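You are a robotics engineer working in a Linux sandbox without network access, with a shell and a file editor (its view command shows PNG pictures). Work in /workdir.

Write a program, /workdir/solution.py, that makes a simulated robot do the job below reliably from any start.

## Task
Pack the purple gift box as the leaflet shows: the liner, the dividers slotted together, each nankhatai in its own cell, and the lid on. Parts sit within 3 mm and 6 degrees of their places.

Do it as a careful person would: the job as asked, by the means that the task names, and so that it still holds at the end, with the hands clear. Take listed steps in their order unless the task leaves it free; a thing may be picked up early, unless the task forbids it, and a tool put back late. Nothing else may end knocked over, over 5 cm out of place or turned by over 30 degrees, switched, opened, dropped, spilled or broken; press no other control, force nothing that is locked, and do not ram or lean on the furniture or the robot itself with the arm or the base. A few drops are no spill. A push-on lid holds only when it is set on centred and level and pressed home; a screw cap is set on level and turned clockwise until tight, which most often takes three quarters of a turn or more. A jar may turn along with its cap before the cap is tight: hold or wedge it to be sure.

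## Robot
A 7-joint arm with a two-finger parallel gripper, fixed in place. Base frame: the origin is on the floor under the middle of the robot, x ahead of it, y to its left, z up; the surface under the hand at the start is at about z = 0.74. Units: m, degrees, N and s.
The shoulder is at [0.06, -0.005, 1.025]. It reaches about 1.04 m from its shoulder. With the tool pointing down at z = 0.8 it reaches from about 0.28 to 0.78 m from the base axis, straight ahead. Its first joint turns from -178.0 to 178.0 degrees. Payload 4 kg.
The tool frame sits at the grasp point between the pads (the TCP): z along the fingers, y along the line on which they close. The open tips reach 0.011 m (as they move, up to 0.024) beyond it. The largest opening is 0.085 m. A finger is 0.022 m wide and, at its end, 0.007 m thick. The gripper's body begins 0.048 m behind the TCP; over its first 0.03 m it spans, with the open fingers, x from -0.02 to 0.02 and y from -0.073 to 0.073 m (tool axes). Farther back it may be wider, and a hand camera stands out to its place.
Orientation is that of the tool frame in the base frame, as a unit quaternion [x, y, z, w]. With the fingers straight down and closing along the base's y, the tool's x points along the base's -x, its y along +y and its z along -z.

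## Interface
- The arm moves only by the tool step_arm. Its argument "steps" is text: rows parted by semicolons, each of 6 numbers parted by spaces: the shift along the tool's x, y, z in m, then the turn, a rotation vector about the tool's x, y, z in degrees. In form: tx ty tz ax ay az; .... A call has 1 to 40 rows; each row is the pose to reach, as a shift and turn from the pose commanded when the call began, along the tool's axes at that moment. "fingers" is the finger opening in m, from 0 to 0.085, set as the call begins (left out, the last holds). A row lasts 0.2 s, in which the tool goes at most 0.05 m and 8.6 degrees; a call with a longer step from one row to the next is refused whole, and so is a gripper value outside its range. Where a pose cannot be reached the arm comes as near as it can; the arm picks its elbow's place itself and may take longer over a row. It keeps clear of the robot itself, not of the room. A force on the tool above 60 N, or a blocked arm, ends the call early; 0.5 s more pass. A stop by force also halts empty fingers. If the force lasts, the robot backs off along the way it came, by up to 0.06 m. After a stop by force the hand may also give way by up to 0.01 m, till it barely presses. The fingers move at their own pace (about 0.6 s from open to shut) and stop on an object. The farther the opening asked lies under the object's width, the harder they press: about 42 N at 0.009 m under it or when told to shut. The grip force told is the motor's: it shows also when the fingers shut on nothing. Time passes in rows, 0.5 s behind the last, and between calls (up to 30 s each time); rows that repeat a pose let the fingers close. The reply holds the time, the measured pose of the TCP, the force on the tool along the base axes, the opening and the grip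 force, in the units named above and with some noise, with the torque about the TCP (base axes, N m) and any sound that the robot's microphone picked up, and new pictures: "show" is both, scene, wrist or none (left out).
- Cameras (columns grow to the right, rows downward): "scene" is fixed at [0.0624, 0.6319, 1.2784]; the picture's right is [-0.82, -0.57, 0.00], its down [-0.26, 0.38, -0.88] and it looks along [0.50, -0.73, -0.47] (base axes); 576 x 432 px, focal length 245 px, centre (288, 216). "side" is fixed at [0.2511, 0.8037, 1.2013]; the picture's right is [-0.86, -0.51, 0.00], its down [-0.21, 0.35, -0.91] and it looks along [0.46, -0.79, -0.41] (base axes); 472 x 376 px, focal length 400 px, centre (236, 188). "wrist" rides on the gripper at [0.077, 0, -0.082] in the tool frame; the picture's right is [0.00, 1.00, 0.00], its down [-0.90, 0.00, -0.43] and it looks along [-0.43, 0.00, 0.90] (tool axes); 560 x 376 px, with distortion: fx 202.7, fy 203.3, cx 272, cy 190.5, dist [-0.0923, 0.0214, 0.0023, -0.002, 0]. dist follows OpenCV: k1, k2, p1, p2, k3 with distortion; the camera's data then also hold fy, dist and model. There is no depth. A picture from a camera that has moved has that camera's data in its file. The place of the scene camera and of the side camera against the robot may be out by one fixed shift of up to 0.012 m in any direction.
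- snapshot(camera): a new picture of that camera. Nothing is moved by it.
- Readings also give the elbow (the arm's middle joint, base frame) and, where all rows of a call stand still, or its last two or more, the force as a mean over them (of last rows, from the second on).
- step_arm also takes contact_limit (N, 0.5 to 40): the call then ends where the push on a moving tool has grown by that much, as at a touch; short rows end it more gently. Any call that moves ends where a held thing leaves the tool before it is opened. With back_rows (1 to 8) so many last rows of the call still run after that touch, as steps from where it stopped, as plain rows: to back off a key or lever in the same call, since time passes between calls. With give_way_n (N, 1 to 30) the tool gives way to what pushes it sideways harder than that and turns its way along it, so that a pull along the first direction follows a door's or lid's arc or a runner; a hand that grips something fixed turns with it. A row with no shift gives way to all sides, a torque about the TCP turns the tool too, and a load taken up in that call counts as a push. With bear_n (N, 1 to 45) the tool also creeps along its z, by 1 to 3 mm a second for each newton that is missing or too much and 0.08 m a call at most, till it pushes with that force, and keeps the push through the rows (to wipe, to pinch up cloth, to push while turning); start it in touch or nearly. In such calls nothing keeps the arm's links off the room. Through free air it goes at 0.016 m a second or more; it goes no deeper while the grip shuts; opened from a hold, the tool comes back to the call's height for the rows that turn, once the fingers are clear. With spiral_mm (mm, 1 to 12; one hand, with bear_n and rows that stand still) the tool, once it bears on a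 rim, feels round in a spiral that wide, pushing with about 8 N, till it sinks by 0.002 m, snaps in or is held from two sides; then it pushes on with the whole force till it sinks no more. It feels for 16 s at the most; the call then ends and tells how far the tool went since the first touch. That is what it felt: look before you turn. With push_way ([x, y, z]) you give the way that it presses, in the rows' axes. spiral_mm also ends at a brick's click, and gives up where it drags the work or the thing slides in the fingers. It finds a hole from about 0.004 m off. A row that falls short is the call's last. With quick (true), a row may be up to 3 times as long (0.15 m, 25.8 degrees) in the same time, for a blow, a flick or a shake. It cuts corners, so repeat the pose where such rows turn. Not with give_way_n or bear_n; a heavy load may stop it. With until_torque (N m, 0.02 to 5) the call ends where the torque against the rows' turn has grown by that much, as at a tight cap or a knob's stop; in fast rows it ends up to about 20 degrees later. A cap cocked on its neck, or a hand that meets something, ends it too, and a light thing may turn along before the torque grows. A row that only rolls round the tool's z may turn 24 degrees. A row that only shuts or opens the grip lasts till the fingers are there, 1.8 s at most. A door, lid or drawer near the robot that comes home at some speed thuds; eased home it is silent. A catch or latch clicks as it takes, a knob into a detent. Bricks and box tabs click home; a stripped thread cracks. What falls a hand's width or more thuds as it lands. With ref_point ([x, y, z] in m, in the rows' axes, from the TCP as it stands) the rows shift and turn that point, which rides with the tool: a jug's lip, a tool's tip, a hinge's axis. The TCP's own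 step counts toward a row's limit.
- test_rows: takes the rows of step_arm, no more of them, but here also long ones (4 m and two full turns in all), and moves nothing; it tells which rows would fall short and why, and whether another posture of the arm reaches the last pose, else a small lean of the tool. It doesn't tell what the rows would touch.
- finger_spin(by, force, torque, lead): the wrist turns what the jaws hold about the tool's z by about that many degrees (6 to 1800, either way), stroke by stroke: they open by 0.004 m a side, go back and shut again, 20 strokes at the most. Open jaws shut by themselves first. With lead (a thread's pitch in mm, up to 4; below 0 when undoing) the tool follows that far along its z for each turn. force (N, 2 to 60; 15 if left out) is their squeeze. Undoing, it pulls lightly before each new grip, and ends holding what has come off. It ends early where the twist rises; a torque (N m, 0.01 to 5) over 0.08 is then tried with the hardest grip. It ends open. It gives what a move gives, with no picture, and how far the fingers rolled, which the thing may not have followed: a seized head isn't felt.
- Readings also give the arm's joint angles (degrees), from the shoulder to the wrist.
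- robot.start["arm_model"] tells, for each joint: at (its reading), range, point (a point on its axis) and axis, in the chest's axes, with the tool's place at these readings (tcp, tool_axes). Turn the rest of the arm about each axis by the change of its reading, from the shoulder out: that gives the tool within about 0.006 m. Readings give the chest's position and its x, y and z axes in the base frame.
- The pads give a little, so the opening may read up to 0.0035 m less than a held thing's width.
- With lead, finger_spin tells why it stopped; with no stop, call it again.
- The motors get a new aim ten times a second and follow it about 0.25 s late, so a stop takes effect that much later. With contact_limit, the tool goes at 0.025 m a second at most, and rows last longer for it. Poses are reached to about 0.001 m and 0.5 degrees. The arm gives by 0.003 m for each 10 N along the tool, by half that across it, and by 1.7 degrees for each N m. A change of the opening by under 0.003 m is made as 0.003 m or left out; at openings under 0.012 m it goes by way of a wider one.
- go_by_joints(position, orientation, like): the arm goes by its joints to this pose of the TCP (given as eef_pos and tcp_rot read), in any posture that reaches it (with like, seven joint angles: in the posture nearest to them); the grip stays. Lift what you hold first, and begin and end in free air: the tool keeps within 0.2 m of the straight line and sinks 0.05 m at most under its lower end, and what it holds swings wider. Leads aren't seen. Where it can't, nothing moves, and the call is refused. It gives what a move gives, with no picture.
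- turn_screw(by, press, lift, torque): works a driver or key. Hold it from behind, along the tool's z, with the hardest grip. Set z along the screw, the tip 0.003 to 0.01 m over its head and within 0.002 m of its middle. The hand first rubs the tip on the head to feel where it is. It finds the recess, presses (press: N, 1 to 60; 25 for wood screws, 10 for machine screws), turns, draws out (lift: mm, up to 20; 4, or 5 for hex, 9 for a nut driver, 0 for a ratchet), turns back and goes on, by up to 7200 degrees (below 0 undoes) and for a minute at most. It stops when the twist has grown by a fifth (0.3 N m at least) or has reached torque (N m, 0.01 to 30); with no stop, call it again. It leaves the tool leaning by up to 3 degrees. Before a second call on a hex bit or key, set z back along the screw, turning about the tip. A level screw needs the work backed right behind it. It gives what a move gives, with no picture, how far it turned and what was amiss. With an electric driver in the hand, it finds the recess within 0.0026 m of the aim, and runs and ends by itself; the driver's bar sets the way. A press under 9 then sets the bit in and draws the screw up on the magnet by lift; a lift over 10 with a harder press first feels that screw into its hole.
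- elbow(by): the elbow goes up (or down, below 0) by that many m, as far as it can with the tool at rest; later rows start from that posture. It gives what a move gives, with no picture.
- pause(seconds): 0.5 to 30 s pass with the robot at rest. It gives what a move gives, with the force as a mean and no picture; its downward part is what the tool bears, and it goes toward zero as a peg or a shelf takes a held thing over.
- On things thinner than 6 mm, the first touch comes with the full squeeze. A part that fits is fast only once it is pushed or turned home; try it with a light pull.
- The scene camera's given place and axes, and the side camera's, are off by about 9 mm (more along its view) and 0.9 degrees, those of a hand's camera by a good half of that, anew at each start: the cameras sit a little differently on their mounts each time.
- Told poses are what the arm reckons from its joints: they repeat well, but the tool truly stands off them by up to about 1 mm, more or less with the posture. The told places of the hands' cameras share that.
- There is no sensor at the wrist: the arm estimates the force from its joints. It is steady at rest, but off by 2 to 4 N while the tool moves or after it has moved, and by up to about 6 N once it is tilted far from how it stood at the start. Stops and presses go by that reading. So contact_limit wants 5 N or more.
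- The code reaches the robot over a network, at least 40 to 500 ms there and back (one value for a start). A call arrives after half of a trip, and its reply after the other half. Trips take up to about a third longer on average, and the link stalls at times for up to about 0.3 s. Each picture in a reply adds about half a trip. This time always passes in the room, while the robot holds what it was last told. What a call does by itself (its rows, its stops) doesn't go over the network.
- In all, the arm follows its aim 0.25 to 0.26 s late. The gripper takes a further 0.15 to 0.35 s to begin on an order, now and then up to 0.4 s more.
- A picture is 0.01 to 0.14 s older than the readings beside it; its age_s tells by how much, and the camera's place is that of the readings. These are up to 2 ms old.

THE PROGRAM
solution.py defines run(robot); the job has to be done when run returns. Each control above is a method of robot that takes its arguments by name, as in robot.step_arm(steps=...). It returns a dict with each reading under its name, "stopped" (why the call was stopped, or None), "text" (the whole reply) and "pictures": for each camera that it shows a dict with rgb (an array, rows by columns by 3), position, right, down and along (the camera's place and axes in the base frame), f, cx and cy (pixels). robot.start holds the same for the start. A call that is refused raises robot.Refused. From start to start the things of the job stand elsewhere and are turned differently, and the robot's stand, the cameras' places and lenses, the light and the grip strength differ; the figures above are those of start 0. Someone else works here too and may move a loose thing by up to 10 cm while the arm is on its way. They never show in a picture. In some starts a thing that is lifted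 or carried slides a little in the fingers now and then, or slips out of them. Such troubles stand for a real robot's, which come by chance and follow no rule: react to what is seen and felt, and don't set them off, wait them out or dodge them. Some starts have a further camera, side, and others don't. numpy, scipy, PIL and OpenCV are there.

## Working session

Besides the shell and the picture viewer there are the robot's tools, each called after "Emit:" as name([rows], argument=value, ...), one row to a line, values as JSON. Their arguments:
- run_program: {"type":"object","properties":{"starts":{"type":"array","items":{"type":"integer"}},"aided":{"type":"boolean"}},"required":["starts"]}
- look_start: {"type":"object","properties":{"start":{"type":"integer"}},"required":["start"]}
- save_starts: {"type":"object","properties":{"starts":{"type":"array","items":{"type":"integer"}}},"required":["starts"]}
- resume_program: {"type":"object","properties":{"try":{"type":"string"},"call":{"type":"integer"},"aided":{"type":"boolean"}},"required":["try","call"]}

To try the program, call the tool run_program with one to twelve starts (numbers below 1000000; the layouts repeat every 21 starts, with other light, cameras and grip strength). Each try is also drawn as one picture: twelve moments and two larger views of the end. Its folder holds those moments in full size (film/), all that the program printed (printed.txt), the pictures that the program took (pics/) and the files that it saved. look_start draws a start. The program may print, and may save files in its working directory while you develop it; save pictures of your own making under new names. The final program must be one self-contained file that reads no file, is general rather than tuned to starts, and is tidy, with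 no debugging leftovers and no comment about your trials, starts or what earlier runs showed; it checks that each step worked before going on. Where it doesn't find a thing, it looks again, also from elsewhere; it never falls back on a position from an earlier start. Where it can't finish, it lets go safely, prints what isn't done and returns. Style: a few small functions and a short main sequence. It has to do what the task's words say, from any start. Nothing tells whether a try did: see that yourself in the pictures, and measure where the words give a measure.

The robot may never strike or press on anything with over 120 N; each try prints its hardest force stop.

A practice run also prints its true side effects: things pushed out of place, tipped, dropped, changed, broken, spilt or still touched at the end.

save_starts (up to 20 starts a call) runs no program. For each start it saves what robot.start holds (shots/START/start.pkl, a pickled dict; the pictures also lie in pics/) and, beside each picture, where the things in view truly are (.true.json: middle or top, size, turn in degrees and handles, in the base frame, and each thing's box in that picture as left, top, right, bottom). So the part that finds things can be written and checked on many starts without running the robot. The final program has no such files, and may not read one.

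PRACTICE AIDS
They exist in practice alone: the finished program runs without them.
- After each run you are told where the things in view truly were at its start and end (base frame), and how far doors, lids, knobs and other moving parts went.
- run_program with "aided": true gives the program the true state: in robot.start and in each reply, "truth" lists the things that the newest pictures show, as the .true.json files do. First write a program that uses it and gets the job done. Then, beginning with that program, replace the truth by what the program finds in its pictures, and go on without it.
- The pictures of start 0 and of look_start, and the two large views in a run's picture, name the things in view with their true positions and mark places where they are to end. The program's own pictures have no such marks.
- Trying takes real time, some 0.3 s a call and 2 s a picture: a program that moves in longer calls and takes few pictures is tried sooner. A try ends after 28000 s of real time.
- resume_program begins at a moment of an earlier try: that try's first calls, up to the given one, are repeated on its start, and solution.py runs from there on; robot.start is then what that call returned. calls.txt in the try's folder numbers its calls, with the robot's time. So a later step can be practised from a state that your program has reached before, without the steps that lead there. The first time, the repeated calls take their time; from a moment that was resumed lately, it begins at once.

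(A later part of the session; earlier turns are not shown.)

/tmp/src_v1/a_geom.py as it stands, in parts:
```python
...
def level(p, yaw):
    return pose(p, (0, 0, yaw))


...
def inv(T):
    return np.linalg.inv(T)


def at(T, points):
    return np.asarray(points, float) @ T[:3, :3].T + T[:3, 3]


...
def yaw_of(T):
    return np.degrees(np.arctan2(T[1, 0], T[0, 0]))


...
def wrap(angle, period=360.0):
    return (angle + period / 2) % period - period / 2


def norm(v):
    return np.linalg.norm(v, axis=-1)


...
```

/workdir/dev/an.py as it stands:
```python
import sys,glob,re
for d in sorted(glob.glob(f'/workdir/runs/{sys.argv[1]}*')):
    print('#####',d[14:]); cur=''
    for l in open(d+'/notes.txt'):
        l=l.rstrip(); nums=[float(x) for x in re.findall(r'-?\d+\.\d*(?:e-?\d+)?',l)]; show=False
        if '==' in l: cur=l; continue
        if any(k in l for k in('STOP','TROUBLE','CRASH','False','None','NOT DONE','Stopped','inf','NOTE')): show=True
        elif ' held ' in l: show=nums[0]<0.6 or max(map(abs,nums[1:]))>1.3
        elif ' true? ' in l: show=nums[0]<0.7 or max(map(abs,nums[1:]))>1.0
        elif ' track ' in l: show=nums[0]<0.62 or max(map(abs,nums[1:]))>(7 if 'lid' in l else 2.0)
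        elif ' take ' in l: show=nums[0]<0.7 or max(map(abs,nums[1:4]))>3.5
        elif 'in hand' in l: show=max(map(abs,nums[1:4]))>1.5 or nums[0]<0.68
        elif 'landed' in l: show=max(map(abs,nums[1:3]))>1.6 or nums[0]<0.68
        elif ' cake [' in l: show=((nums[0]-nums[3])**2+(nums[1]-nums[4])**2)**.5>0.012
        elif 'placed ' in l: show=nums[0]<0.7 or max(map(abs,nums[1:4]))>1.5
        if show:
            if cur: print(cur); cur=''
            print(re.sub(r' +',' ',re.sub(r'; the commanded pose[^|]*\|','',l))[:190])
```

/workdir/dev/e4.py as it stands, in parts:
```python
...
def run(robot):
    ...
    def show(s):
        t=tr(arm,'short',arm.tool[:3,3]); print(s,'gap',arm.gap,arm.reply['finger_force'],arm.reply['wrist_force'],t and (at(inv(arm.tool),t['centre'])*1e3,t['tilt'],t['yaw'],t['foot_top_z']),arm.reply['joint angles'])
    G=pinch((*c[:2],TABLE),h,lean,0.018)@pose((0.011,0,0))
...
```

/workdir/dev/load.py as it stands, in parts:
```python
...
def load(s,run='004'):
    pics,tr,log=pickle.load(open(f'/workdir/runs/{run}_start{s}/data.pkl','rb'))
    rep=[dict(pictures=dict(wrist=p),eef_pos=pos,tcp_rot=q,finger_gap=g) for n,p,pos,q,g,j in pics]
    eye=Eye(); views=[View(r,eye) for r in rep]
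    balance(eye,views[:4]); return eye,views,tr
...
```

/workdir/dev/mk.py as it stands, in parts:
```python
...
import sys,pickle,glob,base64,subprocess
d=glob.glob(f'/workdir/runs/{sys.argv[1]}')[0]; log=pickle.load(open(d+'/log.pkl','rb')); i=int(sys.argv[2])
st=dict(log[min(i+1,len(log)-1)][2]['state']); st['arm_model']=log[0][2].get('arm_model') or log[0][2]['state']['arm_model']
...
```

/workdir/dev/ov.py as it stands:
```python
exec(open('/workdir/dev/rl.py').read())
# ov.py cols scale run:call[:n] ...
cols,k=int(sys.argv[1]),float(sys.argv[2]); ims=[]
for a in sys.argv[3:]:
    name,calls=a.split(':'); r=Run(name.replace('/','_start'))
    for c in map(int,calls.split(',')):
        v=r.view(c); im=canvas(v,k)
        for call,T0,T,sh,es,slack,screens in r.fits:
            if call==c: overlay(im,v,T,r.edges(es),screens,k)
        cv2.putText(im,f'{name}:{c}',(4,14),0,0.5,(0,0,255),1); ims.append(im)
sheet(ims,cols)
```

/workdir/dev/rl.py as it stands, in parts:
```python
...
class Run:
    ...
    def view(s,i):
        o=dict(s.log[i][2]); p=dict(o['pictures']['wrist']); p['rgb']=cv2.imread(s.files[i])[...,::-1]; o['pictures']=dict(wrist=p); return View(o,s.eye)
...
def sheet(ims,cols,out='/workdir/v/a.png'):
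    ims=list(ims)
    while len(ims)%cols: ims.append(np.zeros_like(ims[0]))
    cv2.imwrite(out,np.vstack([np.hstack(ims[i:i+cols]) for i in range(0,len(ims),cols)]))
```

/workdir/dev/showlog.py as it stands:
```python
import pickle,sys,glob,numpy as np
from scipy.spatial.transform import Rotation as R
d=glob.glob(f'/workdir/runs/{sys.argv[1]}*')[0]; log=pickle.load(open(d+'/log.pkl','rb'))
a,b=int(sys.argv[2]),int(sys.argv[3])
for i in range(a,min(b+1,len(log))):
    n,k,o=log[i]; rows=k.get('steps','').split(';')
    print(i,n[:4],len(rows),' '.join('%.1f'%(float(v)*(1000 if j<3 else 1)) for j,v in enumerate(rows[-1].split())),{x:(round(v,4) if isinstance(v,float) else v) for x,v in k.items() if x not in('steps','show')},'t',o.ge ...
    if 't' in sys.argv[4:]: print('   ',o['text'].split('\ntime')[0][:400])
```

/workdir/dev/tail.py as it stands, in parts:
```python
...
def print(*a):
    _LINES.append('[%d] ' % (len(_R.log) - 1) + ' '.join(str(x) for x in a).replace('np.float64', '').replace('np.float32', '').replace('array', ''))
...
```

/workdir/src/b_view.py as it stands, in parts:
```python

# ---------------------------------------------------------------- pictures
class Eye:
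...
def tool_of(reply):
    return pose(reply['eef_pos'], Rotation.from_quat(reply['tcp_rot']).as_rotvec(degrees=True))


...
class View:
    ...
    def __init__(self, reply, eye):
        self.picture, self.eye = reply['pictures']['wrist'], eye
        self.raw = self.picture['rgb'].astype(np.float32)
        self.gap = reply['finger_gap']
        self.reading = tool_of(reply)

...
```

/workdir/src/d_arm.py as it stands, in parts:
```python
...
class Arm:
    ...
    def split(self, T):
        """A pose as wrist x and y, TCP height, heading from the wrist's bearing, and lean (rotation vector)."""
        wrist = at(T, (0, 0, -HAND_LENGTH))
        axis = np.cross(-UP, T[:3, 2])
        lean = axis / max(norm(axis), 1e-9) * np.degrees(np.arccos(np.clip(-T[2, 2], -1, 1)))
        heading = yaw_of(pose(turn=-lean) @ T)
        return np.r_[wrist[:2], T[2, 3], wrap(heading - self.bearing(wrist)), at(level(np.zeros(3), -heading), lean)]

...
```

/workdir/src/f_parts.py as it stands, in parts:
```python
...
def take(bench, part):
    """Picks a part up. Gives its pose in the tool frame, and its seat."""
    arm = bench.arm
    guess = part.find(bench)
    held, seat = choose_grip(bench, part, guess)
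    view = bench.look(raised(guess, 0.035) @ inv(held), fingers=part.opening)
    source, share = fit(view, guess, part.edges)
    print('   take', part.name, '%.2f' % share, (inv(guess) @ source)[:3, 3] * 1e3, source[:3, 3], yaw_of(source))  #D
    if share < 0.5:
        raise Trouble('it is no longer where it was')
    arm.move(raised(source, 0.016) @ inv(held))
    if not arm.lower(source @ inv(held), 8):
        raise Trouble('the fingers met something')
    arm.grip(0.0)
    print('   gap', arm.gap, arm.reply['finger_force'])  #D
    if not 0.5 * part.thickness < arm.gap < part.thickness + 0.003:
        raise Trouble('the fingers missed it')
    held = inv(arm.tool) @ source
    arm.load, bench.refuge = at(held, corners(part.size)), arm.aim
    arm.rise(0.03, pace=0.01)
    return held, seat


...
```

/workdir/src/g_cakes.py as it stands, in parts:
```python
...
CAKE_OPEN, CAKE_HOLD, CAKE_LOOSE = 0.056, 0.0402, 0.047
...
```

```bash
cd /workdir && for s in 84 85 86 87; do python3 dev/an.py 020_start$s | cut -c1-150 | head -24; done
```

```text
##### 020_start84
[10] == liner
[17] held 0.84 [-0.194 0.263 -2.065] [-1.7 -0.249 0.52 ]
[24] held 0.93 [ 0.592 -0.157 1.856] [ 1.686 0.302 -0.442]
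[25] held 0.84 [-0.701 0.154 -2.233] [-1.987 -0.397 0.557]
[29] held 0.90 [ 0.649 -0.224 2.043] [ 1.834 0.37 -0.53 ]
[48] STOP stopped in row 4: the held thing left the tool [0.6, -0.3, -1.1] [ 0.199 -0.407 0.323]
[48] TROUBLE liner: it slipped out of the fingers
[52] track rim 0.36 [ 3.89 -2.97 -0. ] -1.85
[52] NOT DONE
[53] track liner 0.00 [0. 0. 0.] 0.00
[54] track liner 0.00 [0. 0. 0.] 0.00
[55] track liner 0.00 [0. 0. 0.] 0.00
[55] TROUBLE liner: the liner is not to be seen
[59] track rim 0.34 [ 3.487 -3.463 -0. ] -1.92
[59] NOT DONE
[60] track liner 0.00 [0. 0. 0.] 0.00
[61] track liner 0.00 [0. 0. 0.] 0.00
[62] track liner 0.00 [0. 0. 0.] 0.00
[62] TROUBLE liner: the liner is not to be seen
[66] track rim 0.34 [ 3.757 -3.261 -0. ] -1.94
[66] NOT DONE
[67] track liner 0.00 [0. 0. 0.] 0.00
[68] track liner 0.00 [0. 0. 0.] 0.00
##### 020_start85
[4] Stopped, as the table is not in view. Not done: liner; long divider; long divider; short divider; short divider; short divider; pistachio nankhata
##### 020_start86
[10] == liner
[17] held 0.90 [-0.625 0.095 -2.349] [-1.918 -0.243 0.365]
[27] held 0.92 [0.502 0.19 1.861] [ 1.5 0.188 -0.319]
[28] held 0.91 [-0.461 -0.23 -1.694] [-1.371 -0.211 0.275]
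[31] held 0.92 [0.462 0.182 1.704] [ 1.391 0.26 -0.29 ]
[32] held 0.91 [-0.488 -0.235 -1.83 ] [-1.466 -0.232 0.308]
[41] held 0.92 [0.508 0.194 1.855] [ 1.474 0.231 -0.301]
[42] held 0.91 [-0.531 -0.248 -1.923] [-1.55 -0.287 0.313]
[47] held 0.92 [0.569 0.196 2.045] [ 1.629 0.297 -0.331]
[48] held 0.91 [-0.61 -0.282 -2.253] [-1.771 -0.322 0.369]
[55] held 0.92 [0.617 0.207 2.248] [ 1.76 0.304 -0.378]
[55] TROUBLE liner: it does not go in
[62] track rim 0.00 [0. 0. 0.] 0.00
[62] NOT DONE
[69] held 0.91 [-0.484 0.326 -2.517] [-1.913 -0.215 0.493]
[79] held 0.92 [0.42 0.216 1.469] [ 1.213 0.215 -0.18 ]
[80] held 0.91 [-0.486 -0.256 -1.686] [-1.378 -0.228 0.23 ]
[84] held 0.92 [0.575 0.226 2.046] [ 1.596 0.236 -0.294]
[85] held 0.91 [-0.551 -0.313 -2.017] [-1.565 -0.234 0.269]
[90] held 0.92 [0.514 0.244 1.851] [ 1.449 0.22 -0.252]
[91] held 0.91 [-0.528 -0.287 -1.878] [-1.49 -0.26 0.266]
[98] held 0.92 [0.512 0.203 1.797] [ 1.428 0.244 -0.27 ]
[98] TROUBLE liner: it does not go in
##### 020_start87
[10] == liner
[17] held 0.85 [-1.057 1.539 -3.52 ] [-1.963 -0.21 0.252]
[25] held 0.91 [ 0.552 0.766 -4.677] [ 1.835 0.374 -0.334]
[26] held 0.89 [-0.55 -0.452 -2.216] [-1.59 -0.274 0.306]
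[26] track box 0.89 [ 4.147 -3.41 0. ] -0.29
[34] held 0.91 [0.424 0.316 1.808] [ 1.241 0.198 -0.247]
[35] held 0.89 [-0.407 -0.353 -1.707] [-1.274 -0.206 0.227]
[44] held 0.91 [0.407 0.318 1.639] [ 1.283 0.185 -0.224]
[45] held 0.88 [-0.429 -0.379 -1.738] [-1.312 -0.217 0.247]
[52] held 0.91 [0.436 0.324 1.7 ] [ 1.273 0.197 -0.248]
[53] held 0.88 [-0.401 -0.342 -1.555] [-1.168 -0.173 0.208]
[61] held 0.91 [0.437 0.34 1.73 ] [ 1.238 0.207 -0.215]
[61] TROUBLE liner: it does not go in
[71] STOP stopped in row 4: the force on the tool changed by as much as was asked [1.4, -1.4, 0.7] [-0.386 0.751 3.314]
[75] track rim 0.07 [-0.013 2.728 -0. ] -0.35
[75] track rim 0.86 [-167.299 -244.955 0. ] 2.91
[75] true? 1.00 [ 0.119 -0.565 -1.376] [-1.118 -0.056 -0.024]
[75] == long divider
[88] STOP stopped in row 6: the force on the tool changed by as much as was asked [0.7, -0.4, 3.2] [ 0.17 0.04 16.812]
[89] STOP stopped in row 4: the force on the tool changed by as much as was asked [0.3, 0.5, 2.9] [ 0.27 0.24 16.712]
[97] STOP stopped in row 8: the force on the tool changed by as much as was asked [1.2, -0.1, 2.6] [ 0.895 -0.13 14.206]
[98] STOP stopped in row 3: the force on the tool changed by as much as was asked [0.8, -1.0, 3.1] [ 0.995 -0.13 14.206]
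[111] held 0.78 [ 1.967 0.06 -0. ] [-0. -0. -0.072]
```

```bash
cd /workdir && cat > dev/tr.py <<'EOF'
# tr.py RUN name a b : true poses of things with that name, per picture
import pickle,sys,glob,numpy as np
np.set_printoptions(precision=1,suppress=True)
from scipy.spatial.transform import Rotation as R
d=glob.glob(f'/workdir/runs/{sys.argv[1].replace("/","_start")}*')[0]; l=pickle.load(open(d+'/log.pkl','rb'))
for i in range(int(sys.argv[3]),min(int(sys.argv[4])+1,len(l))):
    n,k,o=l[i]
    if not o['pictures'] or 'truth' not in o: continue
    ts=[t for t in o['truth'] if sys.argv[2] in t['name']]; p=np.array(o['eef_pos']); Q=R.from_quat(o['tcp_rot'])
    if 'all' not in sys.argv: ts=sorted(ts,key=lambda t:np.linalg.norm(t['centre']-p))[:1]
    for t in ts: print(i,t['name'],t['centre'],t['yaw'],'tilt',t.get('tilt'),t.get('foot_top_z'),'in tool',Q.inv().apply(t['centre']-p)*1e3,'tz',Q.apply((0,0,1))*57.3,'gap',o['finger_gap'],o['finger_force'])
EOF
python3 dev/tr.py 020/86 liner 12 42;  python3 dev/tr.py 020/87 liner 12 45; OMP_NUM_THREADS=1 python3 dev/ov.py 2 1.2 020/86:17,27 020/84:52 020/85:4
```

```text
12 gold liner [0.724, -0.12, 0.752] -41.0 tilt 0 [0.74, 0.764] in tool [  0.5 -79.4  54.5] tz [ -0.1   0.  -57.3] gap 0.0243 0.0
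17 gold liner [0.653, 0.208, 0.779] -47.0 tilt 0 [0.767, 0.792] in tool [  0.6 -79.2  20.9] tz [ -0.   -0.1 -57.3] gap 0.0029 21.9
27 gold liner [0.634, 0.211, 0.773] -48.0 tilt 2 [0.757, 0.789] in tool [  0.4 -79.2  20.4] tz [ -1.2  -1.5 -57.3] gap 0.0029 22.0
28 gold liner [0.653, 0.209, 0.78] -48.0 tilt 1 [0.766, 0.793] in tool [  0.  -79.1  20.3] tz [ -0.5  -0.2 -57.3] gap 0.0029 21.7
31 gold liner [0.633, 0.21, 0.773] -48.0 tilt 2 [0.758, 0.788] in tool [  0.3 -78.4  20.5] tz [ -1.2  -1.3 -57.3] gap 0.0029 21.8
32 gold liner [0.653, 0.208, 0.78] -47.0 tilt 1 [0.767, 0.793] in tool [  0.8 -79.   20.7] tz [ -0.4  -0.3 -57.3] gap 0.0029 21.7
41 gold liner [0.633, 0.211, 0.773] -48.0 tilt 2 [0.757, 0.789] in tool [  0.1 -78.7  20.5] tz [ -1.2  -1.5 -57.3] gap 0.0029 21.9
42 gold liner [0.653, 0.208, 0.78] -48.0 tilt 1 [0.767, 0.794] in tool [  0.5 -79.   20.8] tz [ -0.5  -0.2 -57.3] gap 0.0029 21.9
12 gold liner [0.579, -0.353, 0.752] -86.0 tilt 0 [0.74, 0.764] in tool [  0.7 -79.6  52.6] tz [ -0.3   0.4 -57.3] gap 0.0235 0.1
17 gold liner [0.755, -0.116, 0.776] -89.0 tilt 1 [0.763, 0.79] in tool [  1.6 -78.2  18.4] tz [ -0.2   0.8 -57.3] gap 0.0029 27.8
25 gold liner [0.745, -0.102, 0.765] -89.0 tilt 2 [0.749, 0.78] in tool [  1.9 -77.6  24.4] tz [ -2.    0.6 -57.3] gap 0.0029 27.9
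26 gold liner [0.757, -0.116, 0.778] -89.0 tilt 1 [0.764, 0.791] in tool [  1.5 -78.   24.8] tz [ -0.2   0.7 -57.3] gap 0.0029 27.8
34 gold liner [0.75, -0.106, 0.771] -90.0 tilt 2 [0.755, 0.786] in tool [  2.5 -78.2  24.8] tz [ -2.    0.6 -57.3] gap 0.0029 27.3
35 gold liner [0.761, -0.119, 0.778] -89.0 tilt 1 [0.763, 0.792] in tool [  2.7 -77.7  24.6] tz [ -0.7   0.9 -57.3] gap 0.0029 27.8
44 gold liner [0.75, -0.106, 0.771] -90.0 tilt 2 [0.756, 0.786] in tool [  1.8 -78.5  25. ] tz [ -1.8   0.6 -57.3] gap 0.0029 28.2
45 gold liner [0.761, -0.12, 0.778] -90.0 tilt 1 [0.764, 0.792] in tool [  2.3 -77.9  24.6] tz [ -0.6   0.9 -57.3] gap 0.0029 27.8
```

View /workdir/v/a.png

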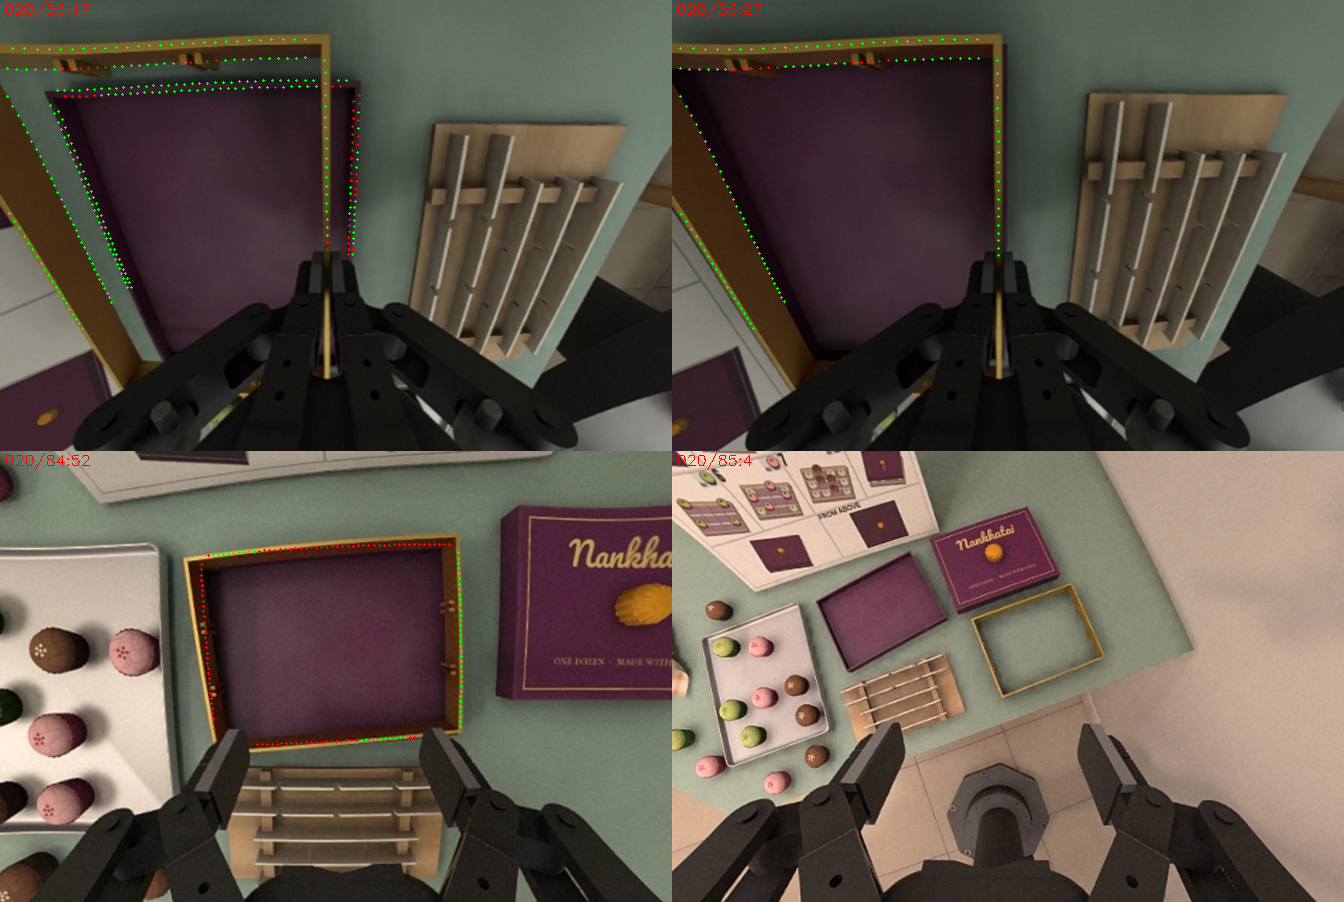

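```bash
cd /workdir && for s in 88 89 90 91 92 93; do python3 dev/an.py 020_start$s | grep -v "held 0.[89].*\[ *-\?[12]\.[0-9]* " | cut -c1-140 | head -26; done
```

```text
##### 020_start88
[10] == liner
[46] TROUBLE liner: it does not go in
[53] track rim 0.09 [ 0.393 2.987 -0. ] 0.22
[53] NOT DONE
[96] == short divider
[103] held 0.30 [0.001 0.758 0. ] [-0. -0. 0.08]
[103] TROUBLE short divider: it does not sit in the fingers as it should
[112] placed 0.08 [-1.325 0. ] -0.00 [ 6.593 -5.217 225.378]
[112] NOT DONE
[119] held 0.27 [-0.232 0.553 0. ] [-0. -0. -0.067]
[119] TROUBLE short divider: it does not sit in the fingers as it should
[123] STOP stopped in row 4: the force on the tool changed by as much as was asked [0.4, 0.0, 1.4] [ 0.826 -0.411 7.696]
[124] STOP stopped in row 3: the force on the tool changed by as much as was asked [0.6, 0.1, 1.0] [ 0.726 -0.411 7.696]
[127] placed 0.08 [-1.132 0. ] -0.00 [ 4.169 -3.513 225.012]
[127] NOT DONE
[134] held 0.31 [ 0.387 0.117 -0. ] [-0. 0. 0.19]
[134] TROUBLE short divider: it does not sit in the fingers as it should
[138] STOP stopped in row 4: the force on the tool changed by as much as was asked [0.4, 0.3, 1.2] [ 0.69 -0.573 4.034]
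[139] STOP stopped in row 2: the force on the tool changed by as much as was asked [0.5, -0.3, 1.0] [ 0.69 -0.673 4.034]
[142] placed 0.08 [-3.14 -0.29] -0.04 [ 5.932 -3.7 225.143]
[142] NOT DONE
[149] held 0.37 [0.355 0.755 0. ] [-0. -0. 0.378]
[149] TROUBLE short divider: it does not sit in the fingers as it should
[153] STOP stopped in row 4: the force on the tool changed by as much as was asked [2.5, 0.7, 1.1] [ 0.076 -0.93 4.702]
[154] STOP stopped in row 2: the force on the tool changed by as much as was asked [2.6, 0.9, 0.7] [ 0.276 -0.93 4.702]
##### 020_start89
[10] == liner
[54] TROUBLE liner: it does not go in
[65] track rim 0.14 [-0.155 2.03 -0. ] -0.24
[65] NOT DONE
[72] track box 0.56 [-0.391 -0.123 0. ] -0.08
[115] TROUBLE liner: it does not go in
[125] track rim 0.10 [-0.208 2.751 -0. ] -0.16
[125] NOT DONE
[174] TROUBLE liner: it does not go in
[186] track rim 0.11 [-0.194 2.376 -0. ] -0.18
[186] NOT DONE
[231] TROUBLE liner: it does not go in
[243] track rim 0.16 [-0.175 2.307 -0. ] -0.21
[243] NOT DONE
[244] track liner 0.98 [2.003 0.579 0. ] -0.02
[297] TROUBLE liner: it does not go in
[306] track rim 0.15 [ 0.639 2.517 -0. ] -0.31
[306] NOT DONE
[306] Stopped, as the liner did not work. Not done: liner; long divider; long divider; short divider; short divider; short divider; pistachi
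##### 020_start90
[10] == liner
[162] == pistachio nankhatai in row 3, column 4
[169] track rim 0.00 [0. 0. 0.] 0.00
[176] landed 0.89254737 [ 0.553 -1.679 28. ]
[189] == rose nankhatai in row 2, column 1
[191] again 0.35231894 False
[191] TROUBLE rose nankhatai in row 2, column 1: it is no longer where it was
[195] landed 0.31305668 False
[195] NOT DONE
[196] NOTE gone from [0.456 0.323 0.74 ]
[287] == lid
[289] take lid 0.57 [-0.307 0.095 -0. ] [ 0.72 -0.334 0.739] 90.1077233106344
[294] held 1.00 [-0. 2.058 0.479] [0.083 0.02 0.064]
##### 020_start91
[10] == liner
[29] held 0.79 [-1.019 -0.864 -3.492] [-2.511 -0.521 0.694]
[33] held 0.79 [-1.021 -0.954 -3.485] [-2.473 -0.395 0.632]
[39] held 0.79 [-0.982 -0.84 -3.339] [-2.441 -0.519 0.64 ]
[42] TROUBLE liner: it does not go in
[51] track rim 0.05 [ 0.979 1.27 -0. ] -0.85
[51] NOT DONE
[53] take liner 0.68 [0.099 0.418 0. ] [ 0.483 -0.337 0.74 ] 85.5274626114519
[58] held 0.83 [-0.826 -0.44 -7.72 ] [-3.028 -0.438 0.706]
[85] TROUBLE liner: it does not go in
[91] STOP stopped in row 4: the force on the tool changed by as much as was asked [1.6, -0.6, 0.8] [ 0.171 -0.265 4.135]
[92] STOP stopped in row 2: the force on the tool changed by as much as was asked [0.4, -0.1, 0.9] [ 0.271 -0.365 4.135]
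[95] track rim 0.04 [ 1.148 1.143 -0. ] -0.74
[95] NOT DONE
[107] held 0.78 [-1.069 -0.911 -3.617] [-2.62 -0.462 0.675]
[123] TROUBLE liner: it does not go in
[132] track rim 0.04 [ 0.062 1.747 -0. ] -0.29
[132] NOT DONE
[134] take liner 0.67 [0.179 0.171 0. ] [ 0.484 -0.337 0.74 ] 85.17573725100937
[139] STOP stopped in row 7: the held thing left the tool [0.0, -3.5, -2.5] [ -68.721 -110.887 47. ]
[139] TROUBLE liner: it slipped out of the fingers
[143] track rim 0.01 [0. 0. 0.] 0.00
[143] NOT DONE
[144] track liner 0.00 [ 1.709 -0.1 0. ] 0.37
[144] track liner 0.25 [37.695 73.449 -0. ] 6.98
##### 020_start92
[10] == liner
[74] == short divider
[81] STOP stopped in row 4: the held thing left the tool [-0.1, -0.4, 0.7] [-152.802 43.94 35.3 ]
[81] TROUBLE short divider: it slipped out of the fingers
[85] placed 0.22 [3.668 3.534] -0.82 [ 6.575 -52.636 242.15 ]
[85] NOT DONE
[228] == cocoa nankhatai in row 1, column 2
[230] again 0.36630043 False
[230] TROUBLE cocoa nankhatai in row 1, column 2: it is no longer where it was
[234] landed 0.39466378 False
[234] NOT DONE
[235] NOTE gone from [0.446 0.165 0.74 ]
[248] == cocoa nankhatai in row 2, column 2
[255] in hand 0.33905503 False 0.0404 0.1
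[255] TROUBLE cocoa nankhatai in row 2, column 2: it does not sit in the fingers as it should
[261] STOP stopped in row 4: the force on the tool changed by as much as was asked [-0.8, -0.5, 1.4] [ 0.344 -0.347 1.554]
[265] landed 0.34765673 False
[265] NOT DONE
[306] == lid
[322] true? 1.00 [ 0.044 -1.168 0.552] [-0.102 0.001 -0.015]
##### 020_start93
[106] == pistachio nankhatai in row 1, column 1
[113] TROUBLE pistachio nankhatai in row 1, column 1: its place is out of reach
[122] landed 0.33336487 False
[122] NOT DONE
[129] TROUBLE pistachio nankhatai in row 1, column 1: its place is out of reach
[136] landed 0.37038776 False
[136] NOT DONE
[305] == lid
[322] true? 1.00 [0.075 1.137 0.631] [-0.096 0.043 -0.082]
```

```bash
cd /workdir && python3 dev/tr.py 020/92 cocoa 248 266 | cut -c1-150; python3 dev/showlog.py 020_start92 251 256 | cut -c1-200; python3 dev/tr.py 020/92 short 79 88 all | cut -c1-90; python3 dev/tr.py 020/91 liner 52 75 | cut -c1-150; OMP_NUM_THREADS=1 python3 dev/ov.py 3 0.9 020/88:103 020/92:82,255 020/91:144 020/90:289 020/89:72
```

```text
248 cocoa nankhatai [0.54, 0.29, 0.754] -19.0 tilt 0 [0.74, 0.768] in tool [-230.  -394.2   44.1] tz [ 19.3  -4.3 -53.8] gap 0.0852 0.0
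249 cocoa nankhatai [0.54, 0.29, 0.754] -19.0 tilt 0 [0.74, 0.768] in tool [ 15.5   0.7 108.1] tz [ 16.7  10.1 -53.9] gap 0.0852 0.1
250 cocoa nankhatai [0.54, 0.29, 0.754] -19.0 tilt 0 [0.74, 0.768] in tool [ 0.3 -0.4 60.9] tz [ -0.3   0.  -57.3] gap 0.0564 0.1
255 cocoa nankhatai [0.54, 0.289, 0.754] -21.0 tilt 0 [0.74, 0.768] in tool [-407.6 -275.7   60.5] tz [  0.    0.1 -57.3] gap 0.0404 0.1
256 cocoa nankhatai [0.54, 0.289, 0.754] -21.0 tilt 0 [0.74, 0.768] in tool [-407.5 -275.8   60.5] tz [  0.    0.1 -57.3] gap 0.0404 0.0
265 cocoa nankhatai [0.54, 0.289, 0.754] -23.0 tilt 0 [0.74, 0.768] in tool [-231.  -392.2   39.5] tz [ 19.2  -4.7 -53.8] gap 0.0852 0.1
266 cocoa nankhatai [0.54, 0.289, 0.754] -23.0 tilt 0 [0.74, 0.768] in tool [ 14.    0.4 107.6] tz [ 16.8   9.9 -53.9] gap 0.0852 0.0
251 step 2 -0.0 0.0 20.1 -0.0 0.0 0.0 {} t 477.4 [0.5398, 0.2895, 0.795] F [0.0, 0.5, 1.4] gap 0.0564 0.1  
252 step 2 0.0 0.1 20.1 -0.0 0.0 0.0 {'contact_limit': 6} t 478.9 [0.5399, 0.2897, 0.7747] F [-0.9, -0.4, 2.1] gap 0.0564 0.1  
253 step 5 0.0 -0.0 0.0 -0.0 -0.0 -0.0 {'fingers': 0.0402} t 480.9 [0.5403, 0.2893, 0.7747] F [-0.5, -0.2, 1.3] gap 0.0416 2.1  
254 step 3 -0.0 0.0 -30.0 0.0 -0.0 0.0 {} t 482.1 [0.5399, 0.2895, 0.8054] F [-0.7, -0.7, -0.8] gap 0.0404 0.1  
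255 step 15 -112.3 479.9 -9.2 0.0 -0.0 69.2 {} t 485.6 [0.6909, -0.1795, 0.8137] F [-0.7, -1.3, 0.6] gap 0.0404 0.1  
256 step 3 -0.0 -0.0 0.0 0.0 -0.0 -0.0 {} t 486.8 [0.6908, -0.1795, 0.8137] F [-0.6, -1.3, 0.5] gap 0.0404 0.0  
81 short divider [0.504, -0.147, 0.763] -87.0 tilt 0 [0.754, 0.772] in tool [-38.8  28.6  
81 short divider [0.474, -0.148, 0.755] -87.0 tilt 0 [0.746, 0.764] in tool [-49.2  57.1  
81 short divider [0.69, -0.153, 0.753] 7.0 tilt 0 [0.744, 0.762] in tool [  27.4 -144.5   
82 short divider [0.504, -0.147, 0.763] -87.0 tilt 0 [0.754, 0.772] in tool [-38.8  28.6  
82 short divider [0.474, -0.148, 0.755] -87.0 tilt 0 [0.746, 0.764] in tool [-49.2  57.1  
82 short divider [0.69, -0.153, 0.753] 7.0 tilt 0 [0.744, 0.762] in tool [  27.5 -144.5   
85 short divider [0.504, -0.147, 0.763] -87.0 tilt 0 [0.754, 0.772] in tool [-160.6   39.4
85 short divider [0.474, -0.148, 0.755] -87.0 tilt 0 [0.746, 0.764] in tool [-190.5   47.7
85 short divider [0.69, -0.153, 0.753] 7.0 tilt 0 [0.744, 0.762] in tool [  6.9  -0.  127.
86 short divider [0.504, -0.147, 0.763] -87.0 tilt 0 [0.754, 0.772] in tool [ 25.8  -2.4 1
86 short divider [0.474, -0.148, 0.755] -87.0 tilt 0 [0.746, 0.764] in tool [ -3.3   8.4 1
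86 short divider [0.69, -0.153, 0.753] 7.0 tilt 0 [0.744, 0.762] in tool [194.3 -57.8 165.
87 short divider [0.504, -0.147, 0.763] -87.0 tilt 0 [0.754, 0.772] in tool [ -2.8 -31.3  
87 short divider [0.474, -0.148, 0.755] -87.0 tilt 0 [0.746, 0.764] in tool [-4.7 -1.3 55.
87 short divider [0.69, -0.153, 0.753] 7.0 tilt 0 [0.744, 0.762] in tool [  11.2 -216.7   
52 gold liner [0.484, -0.337, 0.752] -94.0 tilt 0 [0.74, 0.764] in tool [  7.1  -0.7 127.8] tz [ 15.6 -12.  -53.8] gap 0.085 0.0
53 gold liner [0.484, -0.337, 0.752] -94.0 tilt 0 [0.74, 0.764] in tool [  0.1 -79.   55.1] tz [  0.2  -0.  -57.3] gap 0.0246 0.1
58 gold liner [0.644, -0.077, 0.776] -92.0 tilt 0 [0.763, 0.788] in tool [ -0.5 -79.2  24.4] tz [  0.2   0.2 -57.3] gap 0.0027 33.0
68 gold liner [0.632, -0.063, 0.775] -93.0 tilt 3 [0.757, 0.793] in tool [ -0.4 -78.5  24.6] tz [ -2.9  -0.6 -57.2] gap 0.0027 32.8
69 gold liner [0.644, -0.078, 0.78] -93.0 tilt 1 [0.767, 0.793] in tool [  0.3 -78.3  24.4] tz [ -0.6   0.  -57.3] gap 0.0027 32.9
73 gold liner [0.632, -0.063, 0.775] -93.0 tilt 3 [0.758, 0.791] in tool [  0.3 -78.6  24.4] tz [ -2.6  -0.3 -57.2] gap 0.0027 33.0
74 gold liner [0.645, -0.079, 0.781] -93.0 tilt 1 [0.767, 0.794] in tool [  0.3 -78.5  24.4] tz [ -0.4  -0.2 -57.3] gap 0.0027 32.2
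```

View /workdir/v/a.png

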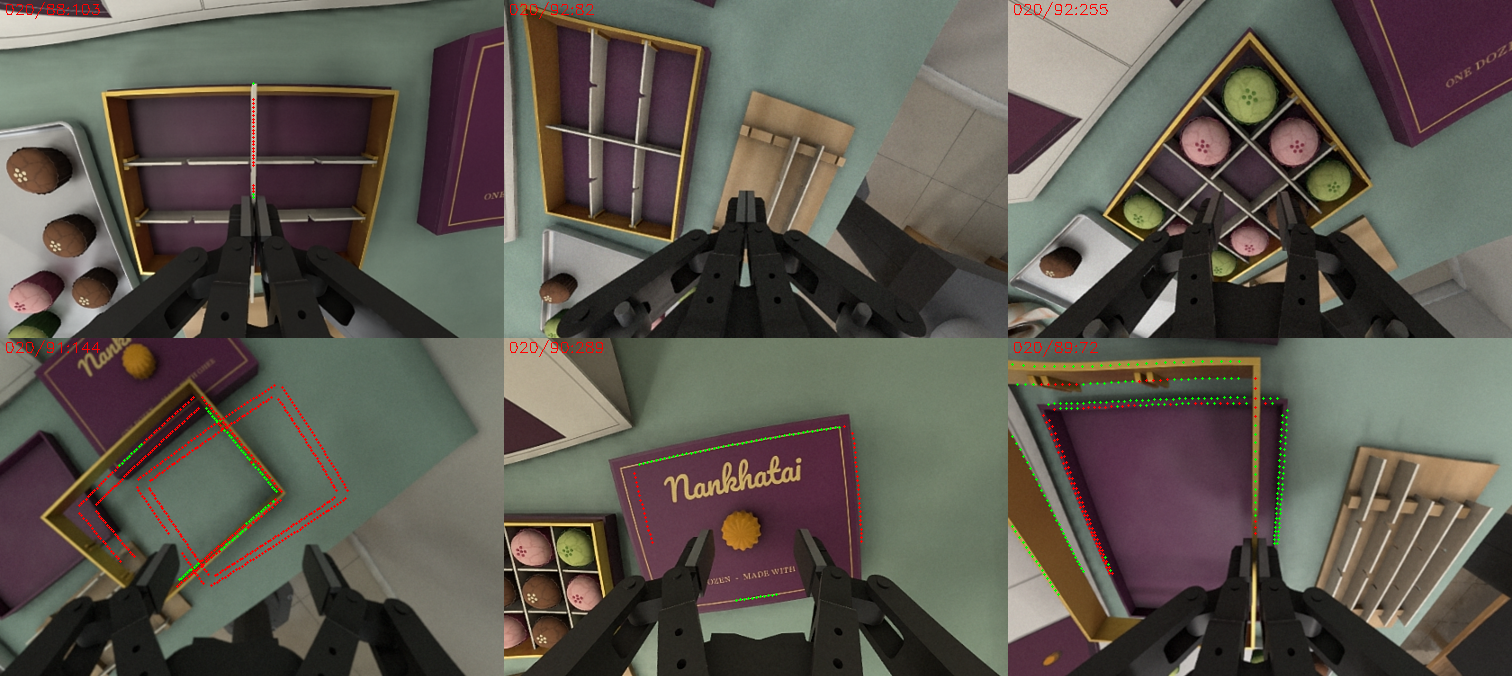

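```bash
cd /workdir && cat > dev/slides.py <<'EOF'
exec(open('/workdir/dev/rl.py').read())
# true pose of the held thing against where it would be with no slide
for d in sorted(glob.glob(f'/workdir/runs/{sys.argv[1]}*')):
    l=pickle.load(open(d+'/log.pkl','rb')); ref=None; last=None; n=0; out=[]
    for i,(nm,k,o) in enumerate(l):
        if 'truth' not in o: continue
        T=tool_of(o)
        if o['pictures'] and ref is None: last=o['truth']
        f=k.get('fingers')
        if f is not None:
            ref=None
            if f in (0.0,CAKE_HOLD) and last:
                kind='nankh' if f else 'liner' if 0.0024<o['finger_gap']<0.005 else 'divider' if 0.001<o['finger_gap']<0.0024 else 'lid'
                ts=[t for t in last if kind in t['name']]
                if ts: t=min(ts,key=lambda t:norm(t['centre']-T[:3,3]+(0,0,0.02))); ref=(t['name'],at(inv(T),t['centre']),i,t['yaw']-yaw_of(T)); n+=1; prev=np.zeros(3)
        if ref and o['pictures'] and i>ref[2]:
            p=at(T,ref[1]); ts=[t for t in o['truth'] if t['name']==ref[0]]
            if not ts: continue
            t=min(ts,key=lambda t:norm(t['centre']-p)); e=(t['centre']-p)@level((0,0,0),yaw_of(T))[:3,:3]*1e3
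            if norm(e-prev)>2.0 or (t['tilt'] and 'liner' not in t['name']): out.append(f"  {i} (+{i-ref[2]}) {t['name']} {e.round(1)} tilt {t['tilt']} yaw {wrap(t['yaw']-yaw_of(T)-ref[3]):.0f} lean {np.degrees(np.arccos(-T[2,2])):.0f} F {o['finger_force']} gap {o['finger_gap']}"); prev=e
    print(d[14:],n,'grips'); print(*out,sep='\n')
EOF
for r in 009 010 011 019 020; do OMP_NUM_THREADS=1 python3 dev/slides.py $r; done | grep -v '^$'
```

```text
009_start0 0 grips
009_start22 0 grips
010_start0 0 grips
010_start23 0 grips
010_start30 0 grips
011_start42 17 grips
  31 (+2) long divider [ 1.7 -0.   0.2] tilt 1 yaw 0 lean 0 F 37.8 gap 0.002
  47 (+2) long divider [ 1.9 -0.6 -0. ] tilt 0 yaw 0 lean 0 F 38.1 gap 0.002
  184 (+2) cocoa nankhatai [-202.5  262.3  -40.4] tilt 0 yaw 18 lean 0 F 3.8 gap 0.0416
  195 (+2) cocoa nankhatai [-426.   213.5  -37.5] tilt 0 yaw 77 lean 0 F 2.4 gap 0.0416
  198 (+5) cocoa nankhatai [-425.8  213.8   -9.1] tilt 0 yaw 77 lean 0 F 2.0 gap 0.0416
  218 (+2) rose nankhatai [ 32. 121. -34.] tilt 0 yaw -5 lean 4 F 2.3 gap 0.0416
011_start45 18 grips
  141 (+2) pistachio nankhatai [-1.   0.2  0.4] tilt 8 yaw 2 lean 48 F 2.1 gap 0.0411
  217 (+2) pistachio nankhatai [-85.5  81.6  -8. ] tilt 0 yaw 114 lean 0 F 1.8 gap 0.0411
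  228 (+2) rose nankhatai [ 21.8  70.4 -34.6] tilt 0 yaw 19 lean 4 F 1.8 gap 0.0411
  239 (+2) rose nankhatai [ 93.  121.5 -34.6] tilt 0 yaw 6 lean 12 F 1.1 gap 0.0411
011_start51 14 grips
  166 (+2) pistachio nankhatai [-285.5   44.3  -39.2] tilt 0 yaw -28 lean 8 F 2.2 gap 0.0413
  177 (+2) pistachio nankhatai [-226.4   65.9  -35. ] tilt 0 yaw -0 lean 4 F 2.0 gap 0.0416
  199 (+2) pistachio nankhatai [-341.4  -37.9  -40.7] tilt 0 yaw 145 lean 4 F 2.1 gap 0.0413
011_start56 13 grips
  75 (+2) short divider [ 0.4  0.  -0.4] tilt 1 yaw -1 lean 12 F 26.7 gap 0.0019
  79 (+6) short divider [ 0.2  0.2 -0.4] tilt 1 yaw -1 lean 12 F 26.9 gap 0.0019
  97 (+10) short divider [ 0.1 -0.3 -0.1] tilt 3 yaw -0 lean 1 F 27.0 gap 0.0019
  174 (+2) rose nankhatai [-129.   331.1  -35.9] tilt 0 yaw -4 lean 0 F 1.2 gap 0.0413
  185 (+2) cocoa nankhatai [-0.3  0.3  0.4] tilt 1 yaw -0 lean 4 F 2.0 gap 0.0413
  196 (+2) rose nankhatai [-137.   108.3  -35.4] tilt 0 yaw 15 lean 0 F 1.6 gap 0.0413
  207 (+2) rose nankhatai [-100.6  334.6  -40.3] tilt 0 yaw 8 lean 4 F 2.3 gap 0.0415
019_start63 14 grips
  78 (+2) short divider [-0.5  0.9  0.3] tilt 1 yaw -1 lean 9 F 32.8 gap 0.0022
  82 (+6) short divider [-0.1  1.  -0.2] tilt 1 yaw -0 lean 9 F 32.9 gap 0.0022
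  93 (+2) short divider [-0.5 -1.1  0.7] tilt 1 yaw -0 lean 9 F 33.1 gap 0.0022
  100 (+9) short divider [-0.4 -0.6  0. ] tilt 1 yaw 0 lean 9 F 32.7 gap 0.0022
019_start77 19 grips
  61 (+2) short divider [ 0.1 -0.2 -2.4] tilt 0 yaw -0 lean 9 F 30.7 gap 0.002
  64 (+5) short divider [-0.1 -1.2 -2.4] tilt 1 yaw -0 lean 9 F 30.3 gap 0.002
  75 (+2) short divider [  0.7  -1.7 -29.6] tilt 0 yaw 0 lean 9 F 26.1 gap 0.0
  181 (+2) rose nankhatai [0.1 0.  0.5] tilt 1 yaw 1 lean 8 F 1.5 gap 0.0409
  220 (+2) cocoa nankhatai [-88.1 360.1 -35.7] tilt 0 yaw -19 lean 0 F 2.3 gap 0.0413
  246 (+2) rose nankhatai [ 16.2  16.4 -36.2] tilt 0 yaw 174 lean 0 F 1.6 gap 0.0413
  259 (+2) pistachio nankhatai [ 30.1 190.1 -40.5] tilt 0 yaw -101 lean 4 F 2.7 gap 0.0416
020_start84 1 grips
  49 (+34) gold liner [ -0.5   2.  -10.5] tilt 4 yaw 0 lean 1 F 29.1 gap 0.0
020_start85 0 grips
020_start86 5 grips
020_start87 2 grips
  25 (+10) gold liner [ 0.3 -2.  -6.8] tilt 2 yaw -0 lean 2 F 27.9 gap 0.0029
  91 (+11) long divider [0.5 0.9 0.1] tilt 1 yaw 1 lean 9 F 27.5 gap 0.002
  96 (+16) long divider [-0.1  0.6 -0.8] tilt 1 yaw 1 lean 9 F 27.6 gap 0.002
  100 (+20) long divider [-0.2  1.1  0.1] tilt 1 yaw 1 lean 9 F 27.2 gap 0.002
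  108 (+28) long divider [-0.4  1.   0.1] tilt 1 yaw 0 lean 9 F 26.5 gap 0.002
  111 (+31) long divider [-0.   1.   0.4] tilt 5 yaw 0 lean 9 F 26.6 gap 0.002
  117 (+37) long divider [-0.   0.5 -0.5] tilt 5 yaw 1 lean 9 F 26.5 gap 0.002
  121 (+41) long divider [-0.   0.   0.2] tilt 5 yaw 0 lean 9 F 26.9 gap 0.002
  125 (+45) long divider [-0.1  0.9 -0.1] tilt 5 yaw -0 lean 9 F 27.0 gap 0.002
  128 (+48) long divider [-0.2  0.4 -0.1] tilt 4 yaw -0 lean 9 F 26.9 gap 0.002
020_start88 9 grips
  164 (+2) short divider [ 0.8 -1.1  1.3] tilt 3 yaw -1 lean 9 F 15.5 gap 0.0019
  165 (+3) short divider [ 0.9 -1.   1.2] tilt 3 yaw -0 lean 9 F 15.3 gap 0.0019
020_start89 5 grips
  225 (+34) gold liner [ 0.2  2.2 -0. ] tilt 3 yaw 1 lean 2 F 30.1 gap 0.0029
020_start90 18 grips
  54 (+2) long divider [-2.5  0.1 -0.1] tilt 0 yaw -0 lean 9 F 27.3 gap 0.0021
  85 (+2) short divider [-0.  -1.2 -0.1] tilt 1 yaw 0 lean 9 F 27.1 gap 0.0021
  119 (+7) short divider [-0.7 -1.5  0. ] tilt 1 yaw 0 lean 9 F 27.0 gap 0.0021
  170 (+3) pistachio nankhatai [-0.7 -1.4  0.1] tilt 1 yaw -1 lean 64 F 3.7 gap 0.0416
  242 (+2) cocoa nankhatai [-147.5  441.   -36.7] tilt 0 yaw 38 lean 0 F 2.3 gap 0.0413
  255 (+2) pistachio nankhatai [-16.4  55.5 -37. ] tilt 0 yaw -25 lean 0 F 1.4 gap 0.0413
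  268 (+2) cocoa nankhatai [178.3 102.8 -36.7] tilt 0 yaw -23 lean 0 F 1.0 gap 0.0409
  281 (+2) cocoa nankhatai [ 0.   0.4 -0.2] tilt 1 yaw -0 lean 4 F 1.6 gap 0.0413
020_start91 4 grips
  58 (+2) gold liner [-0.4 -0.2 -3.8] tilt 0 yaw -0 lean 0 F 33.0 gap 0.0027
  139 (+2) gold liner [ 76.  -49.2 -53.7] tilt 11 yaw 7 lean 0 F 28.6 gap 0.0
020_start92 20 grips
  67 (+2) short divider [ 0.4  0.1 -0.1] tilt 1 yaw 0 lean 9 F 32.2 gap 0.002
  81 (+2) short divider [-29.2 -29.7 -61.3] tilt 0 yaw -17 lean 9 F 28.3 gap 0.0
  242 (+2) cocoa nankhatai [-163.6  330.8  -40.5] tilt 0 yaw 8 lean 0 F 2.7 gap 0.0412
  255 (+2) cocoa nankhatai [-407.7  275.   -39. ] tilt 0 yaw 67 lean 0 F 0.1 gap 0.0404
  286 (+2) rose nankhatai [ 92.1 113.3 -34.1] tilt 0 yaw -42 lean 0 F 2.0 gap 0.0416
  300 (+2) pistachio nankhatai [ 39.3  63.9 -36.5] tilt 0 yaw -141 lean 0 F 2.9 gap 0.0416
020_start93 20 grips
  65 (+2) short divider [-0.  -0.1  0.3] tilt 1 yaw 0 lean 12 F 35.8 gap 0.002
  79 (+2) short divider [-0.2 -0.7  0.3] tilt 1 yaw 0 lean 9 F 36.3 gap 0.002
  86 (+9) short divider [-0.2 -0.4  0.5] tilt 1 yaw -0 lean 9 F 36.2 gap 0.002
  260 (+2) pistachio nankhatai [-127.2 -157.1  -38.8] tilt 0 yaw 69 lean 8 F 1.3 gap 0.0412
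  273 (+2) pistachio nankhatai [-42.   27.5 -36.1] tilt 0 yaw 82 lean 4 F 2.0 gap 0.0416
  299 (+2) pistachio nankhatai [ 99.2 231.6 -38.5] tilt 0 yaw -47 lean 4 F 1.4 gap 0.0412
```

```bash
cd /workdir && cat > dev/zoom.py <<'EOF'
exec(open('/workdir/dev/rl.py').read())
# zoom.py scale x0 x1 y0 y1 cols run/start:calls ...
k=float(sys.argv[1]); x0,x1,y0,y1,cols=map(int,sys.argv[2:7]); ims=[]
for a in sys.argv[7:]:
    name,calls=a.split(':'); r=Run(name.replace('/','_start'))
    for c in map(int,calls.split(',')):
        im=cv2.resize(r.view(c).raw[y0:y1,x0:x1,::-1].astype('u1'),None,fx=k,fy=k,interpolation=cv2.INTER_CUBIC); cv2.putText(im,f'{name}:{c}',(4,14),0,0.45,(0,0,255),1); ims.append(im)
sheet(ims,cols)
EOF
grep -h "held" runs/020_start{88,90,92,93}/notes.txt | awk '$3<0.9' | cut -c1-80 | grep -v "\[-\?[12]\.[0-9]* " | tail -22; grep -n "held" runs/020_start92/notes.txt | sed -n 3,14p | cut -c1-70
```

```text
[24]    held 0.86 [ 0.31  -0.074  0.786] [ 0.769  0.134 -0.212]
[25]    held 0.83 [-0.354  0.073 -0.901] [-0.819 -0.161  0.212]
[29]    held 0.85 [ 0.365 -0.124  0.943] [ 0.839  0.155 -0.246]
[30]    held 0.85 [-0.38   0.108 -0.977] [-0.864 -0.159  0.25 ]
[33]    held 0.86 [ 0.398 -0.14   1.027] [ 0.916  0.137 -0.271]
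[38]    held 0.85 [ 0.407 -0.142  0.978] [ 0.931  0.255 -0.278]
[39]    held 0.84 [-0.336  0.125 -0.871] [-0.827 -0.2    0.259]
[46]    held 0.86 [ 0.375 -0.119  0.97 ] [ 0.871  0.155 -0.245]
[64]    held 0.89 [ 0.044 -0.045  0.219] [ 0.31  -0.057 -0.108]
[89]    held 0.86 [-0.016 -0.118 -0.   ] [ 0.     0.    -0.023]
[103]    held 0.30 [0.001 0.758 0.   ] [-0.   -0.    0.08]
[119]    held 0.27 [-0.232  0.553  0.   ] [-0.    -0.    -0.067]
[134]    held 0.31 [ 0.387  0.117 -0.   ] [-0.    0.    0.19]
[149]    held 0.37 [0.355 0.755 0.   ] [-0.    -0.     0.378]
[164]    held 0.30 [-0.022  0.741  0.   ] [-0.     0.    -0.073]
16:[23]    held 0.90 [-0.265 -0.187 -0.972] [-0.802 -0.183  0.15 ]
19:[27]    held 0.91 [0.076 0.08  0.199] [ 0.179  0.026 -0.006]
29:[38]    held 1.00 [ 0.142  0.332 -0.   ] [-0.   -0.   -0.21]
32:[42]    held 1.00 [-0.024 -0.01   0.   ] [ 0.     0.    -0.005]
42:[53]    held 1.00 [ 0.188  0.014 -0.   ] [-0.    -0.    -0.128]
45:[56]    held 1.00 [ 0.019 -0.007 -0.   ] [ 0.    -0.    -0.006]
55:[67]    held 1.00 [ 0.15   0.434 -0.   ] [-0.     0.    -0.178]
58:[70]    held 1.00 [ 0.053 -0.016 -0.   ] [ 0.     0.    -0.011]
68:[81]    STOP stopped in row 4: the held thing left the tool; the co
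78:[92]    held 1.00 [-0.406  0.173  0.   ] [-0.    -0.     0.092]
81:[95]    held 1.00 [-0.52   0.004  0.   ] [-0.    -0.     0.006]
91:[106]    held 1.00 [-0.558 -0.069  0.   ] [ 0.    -0.    -0.331]
```

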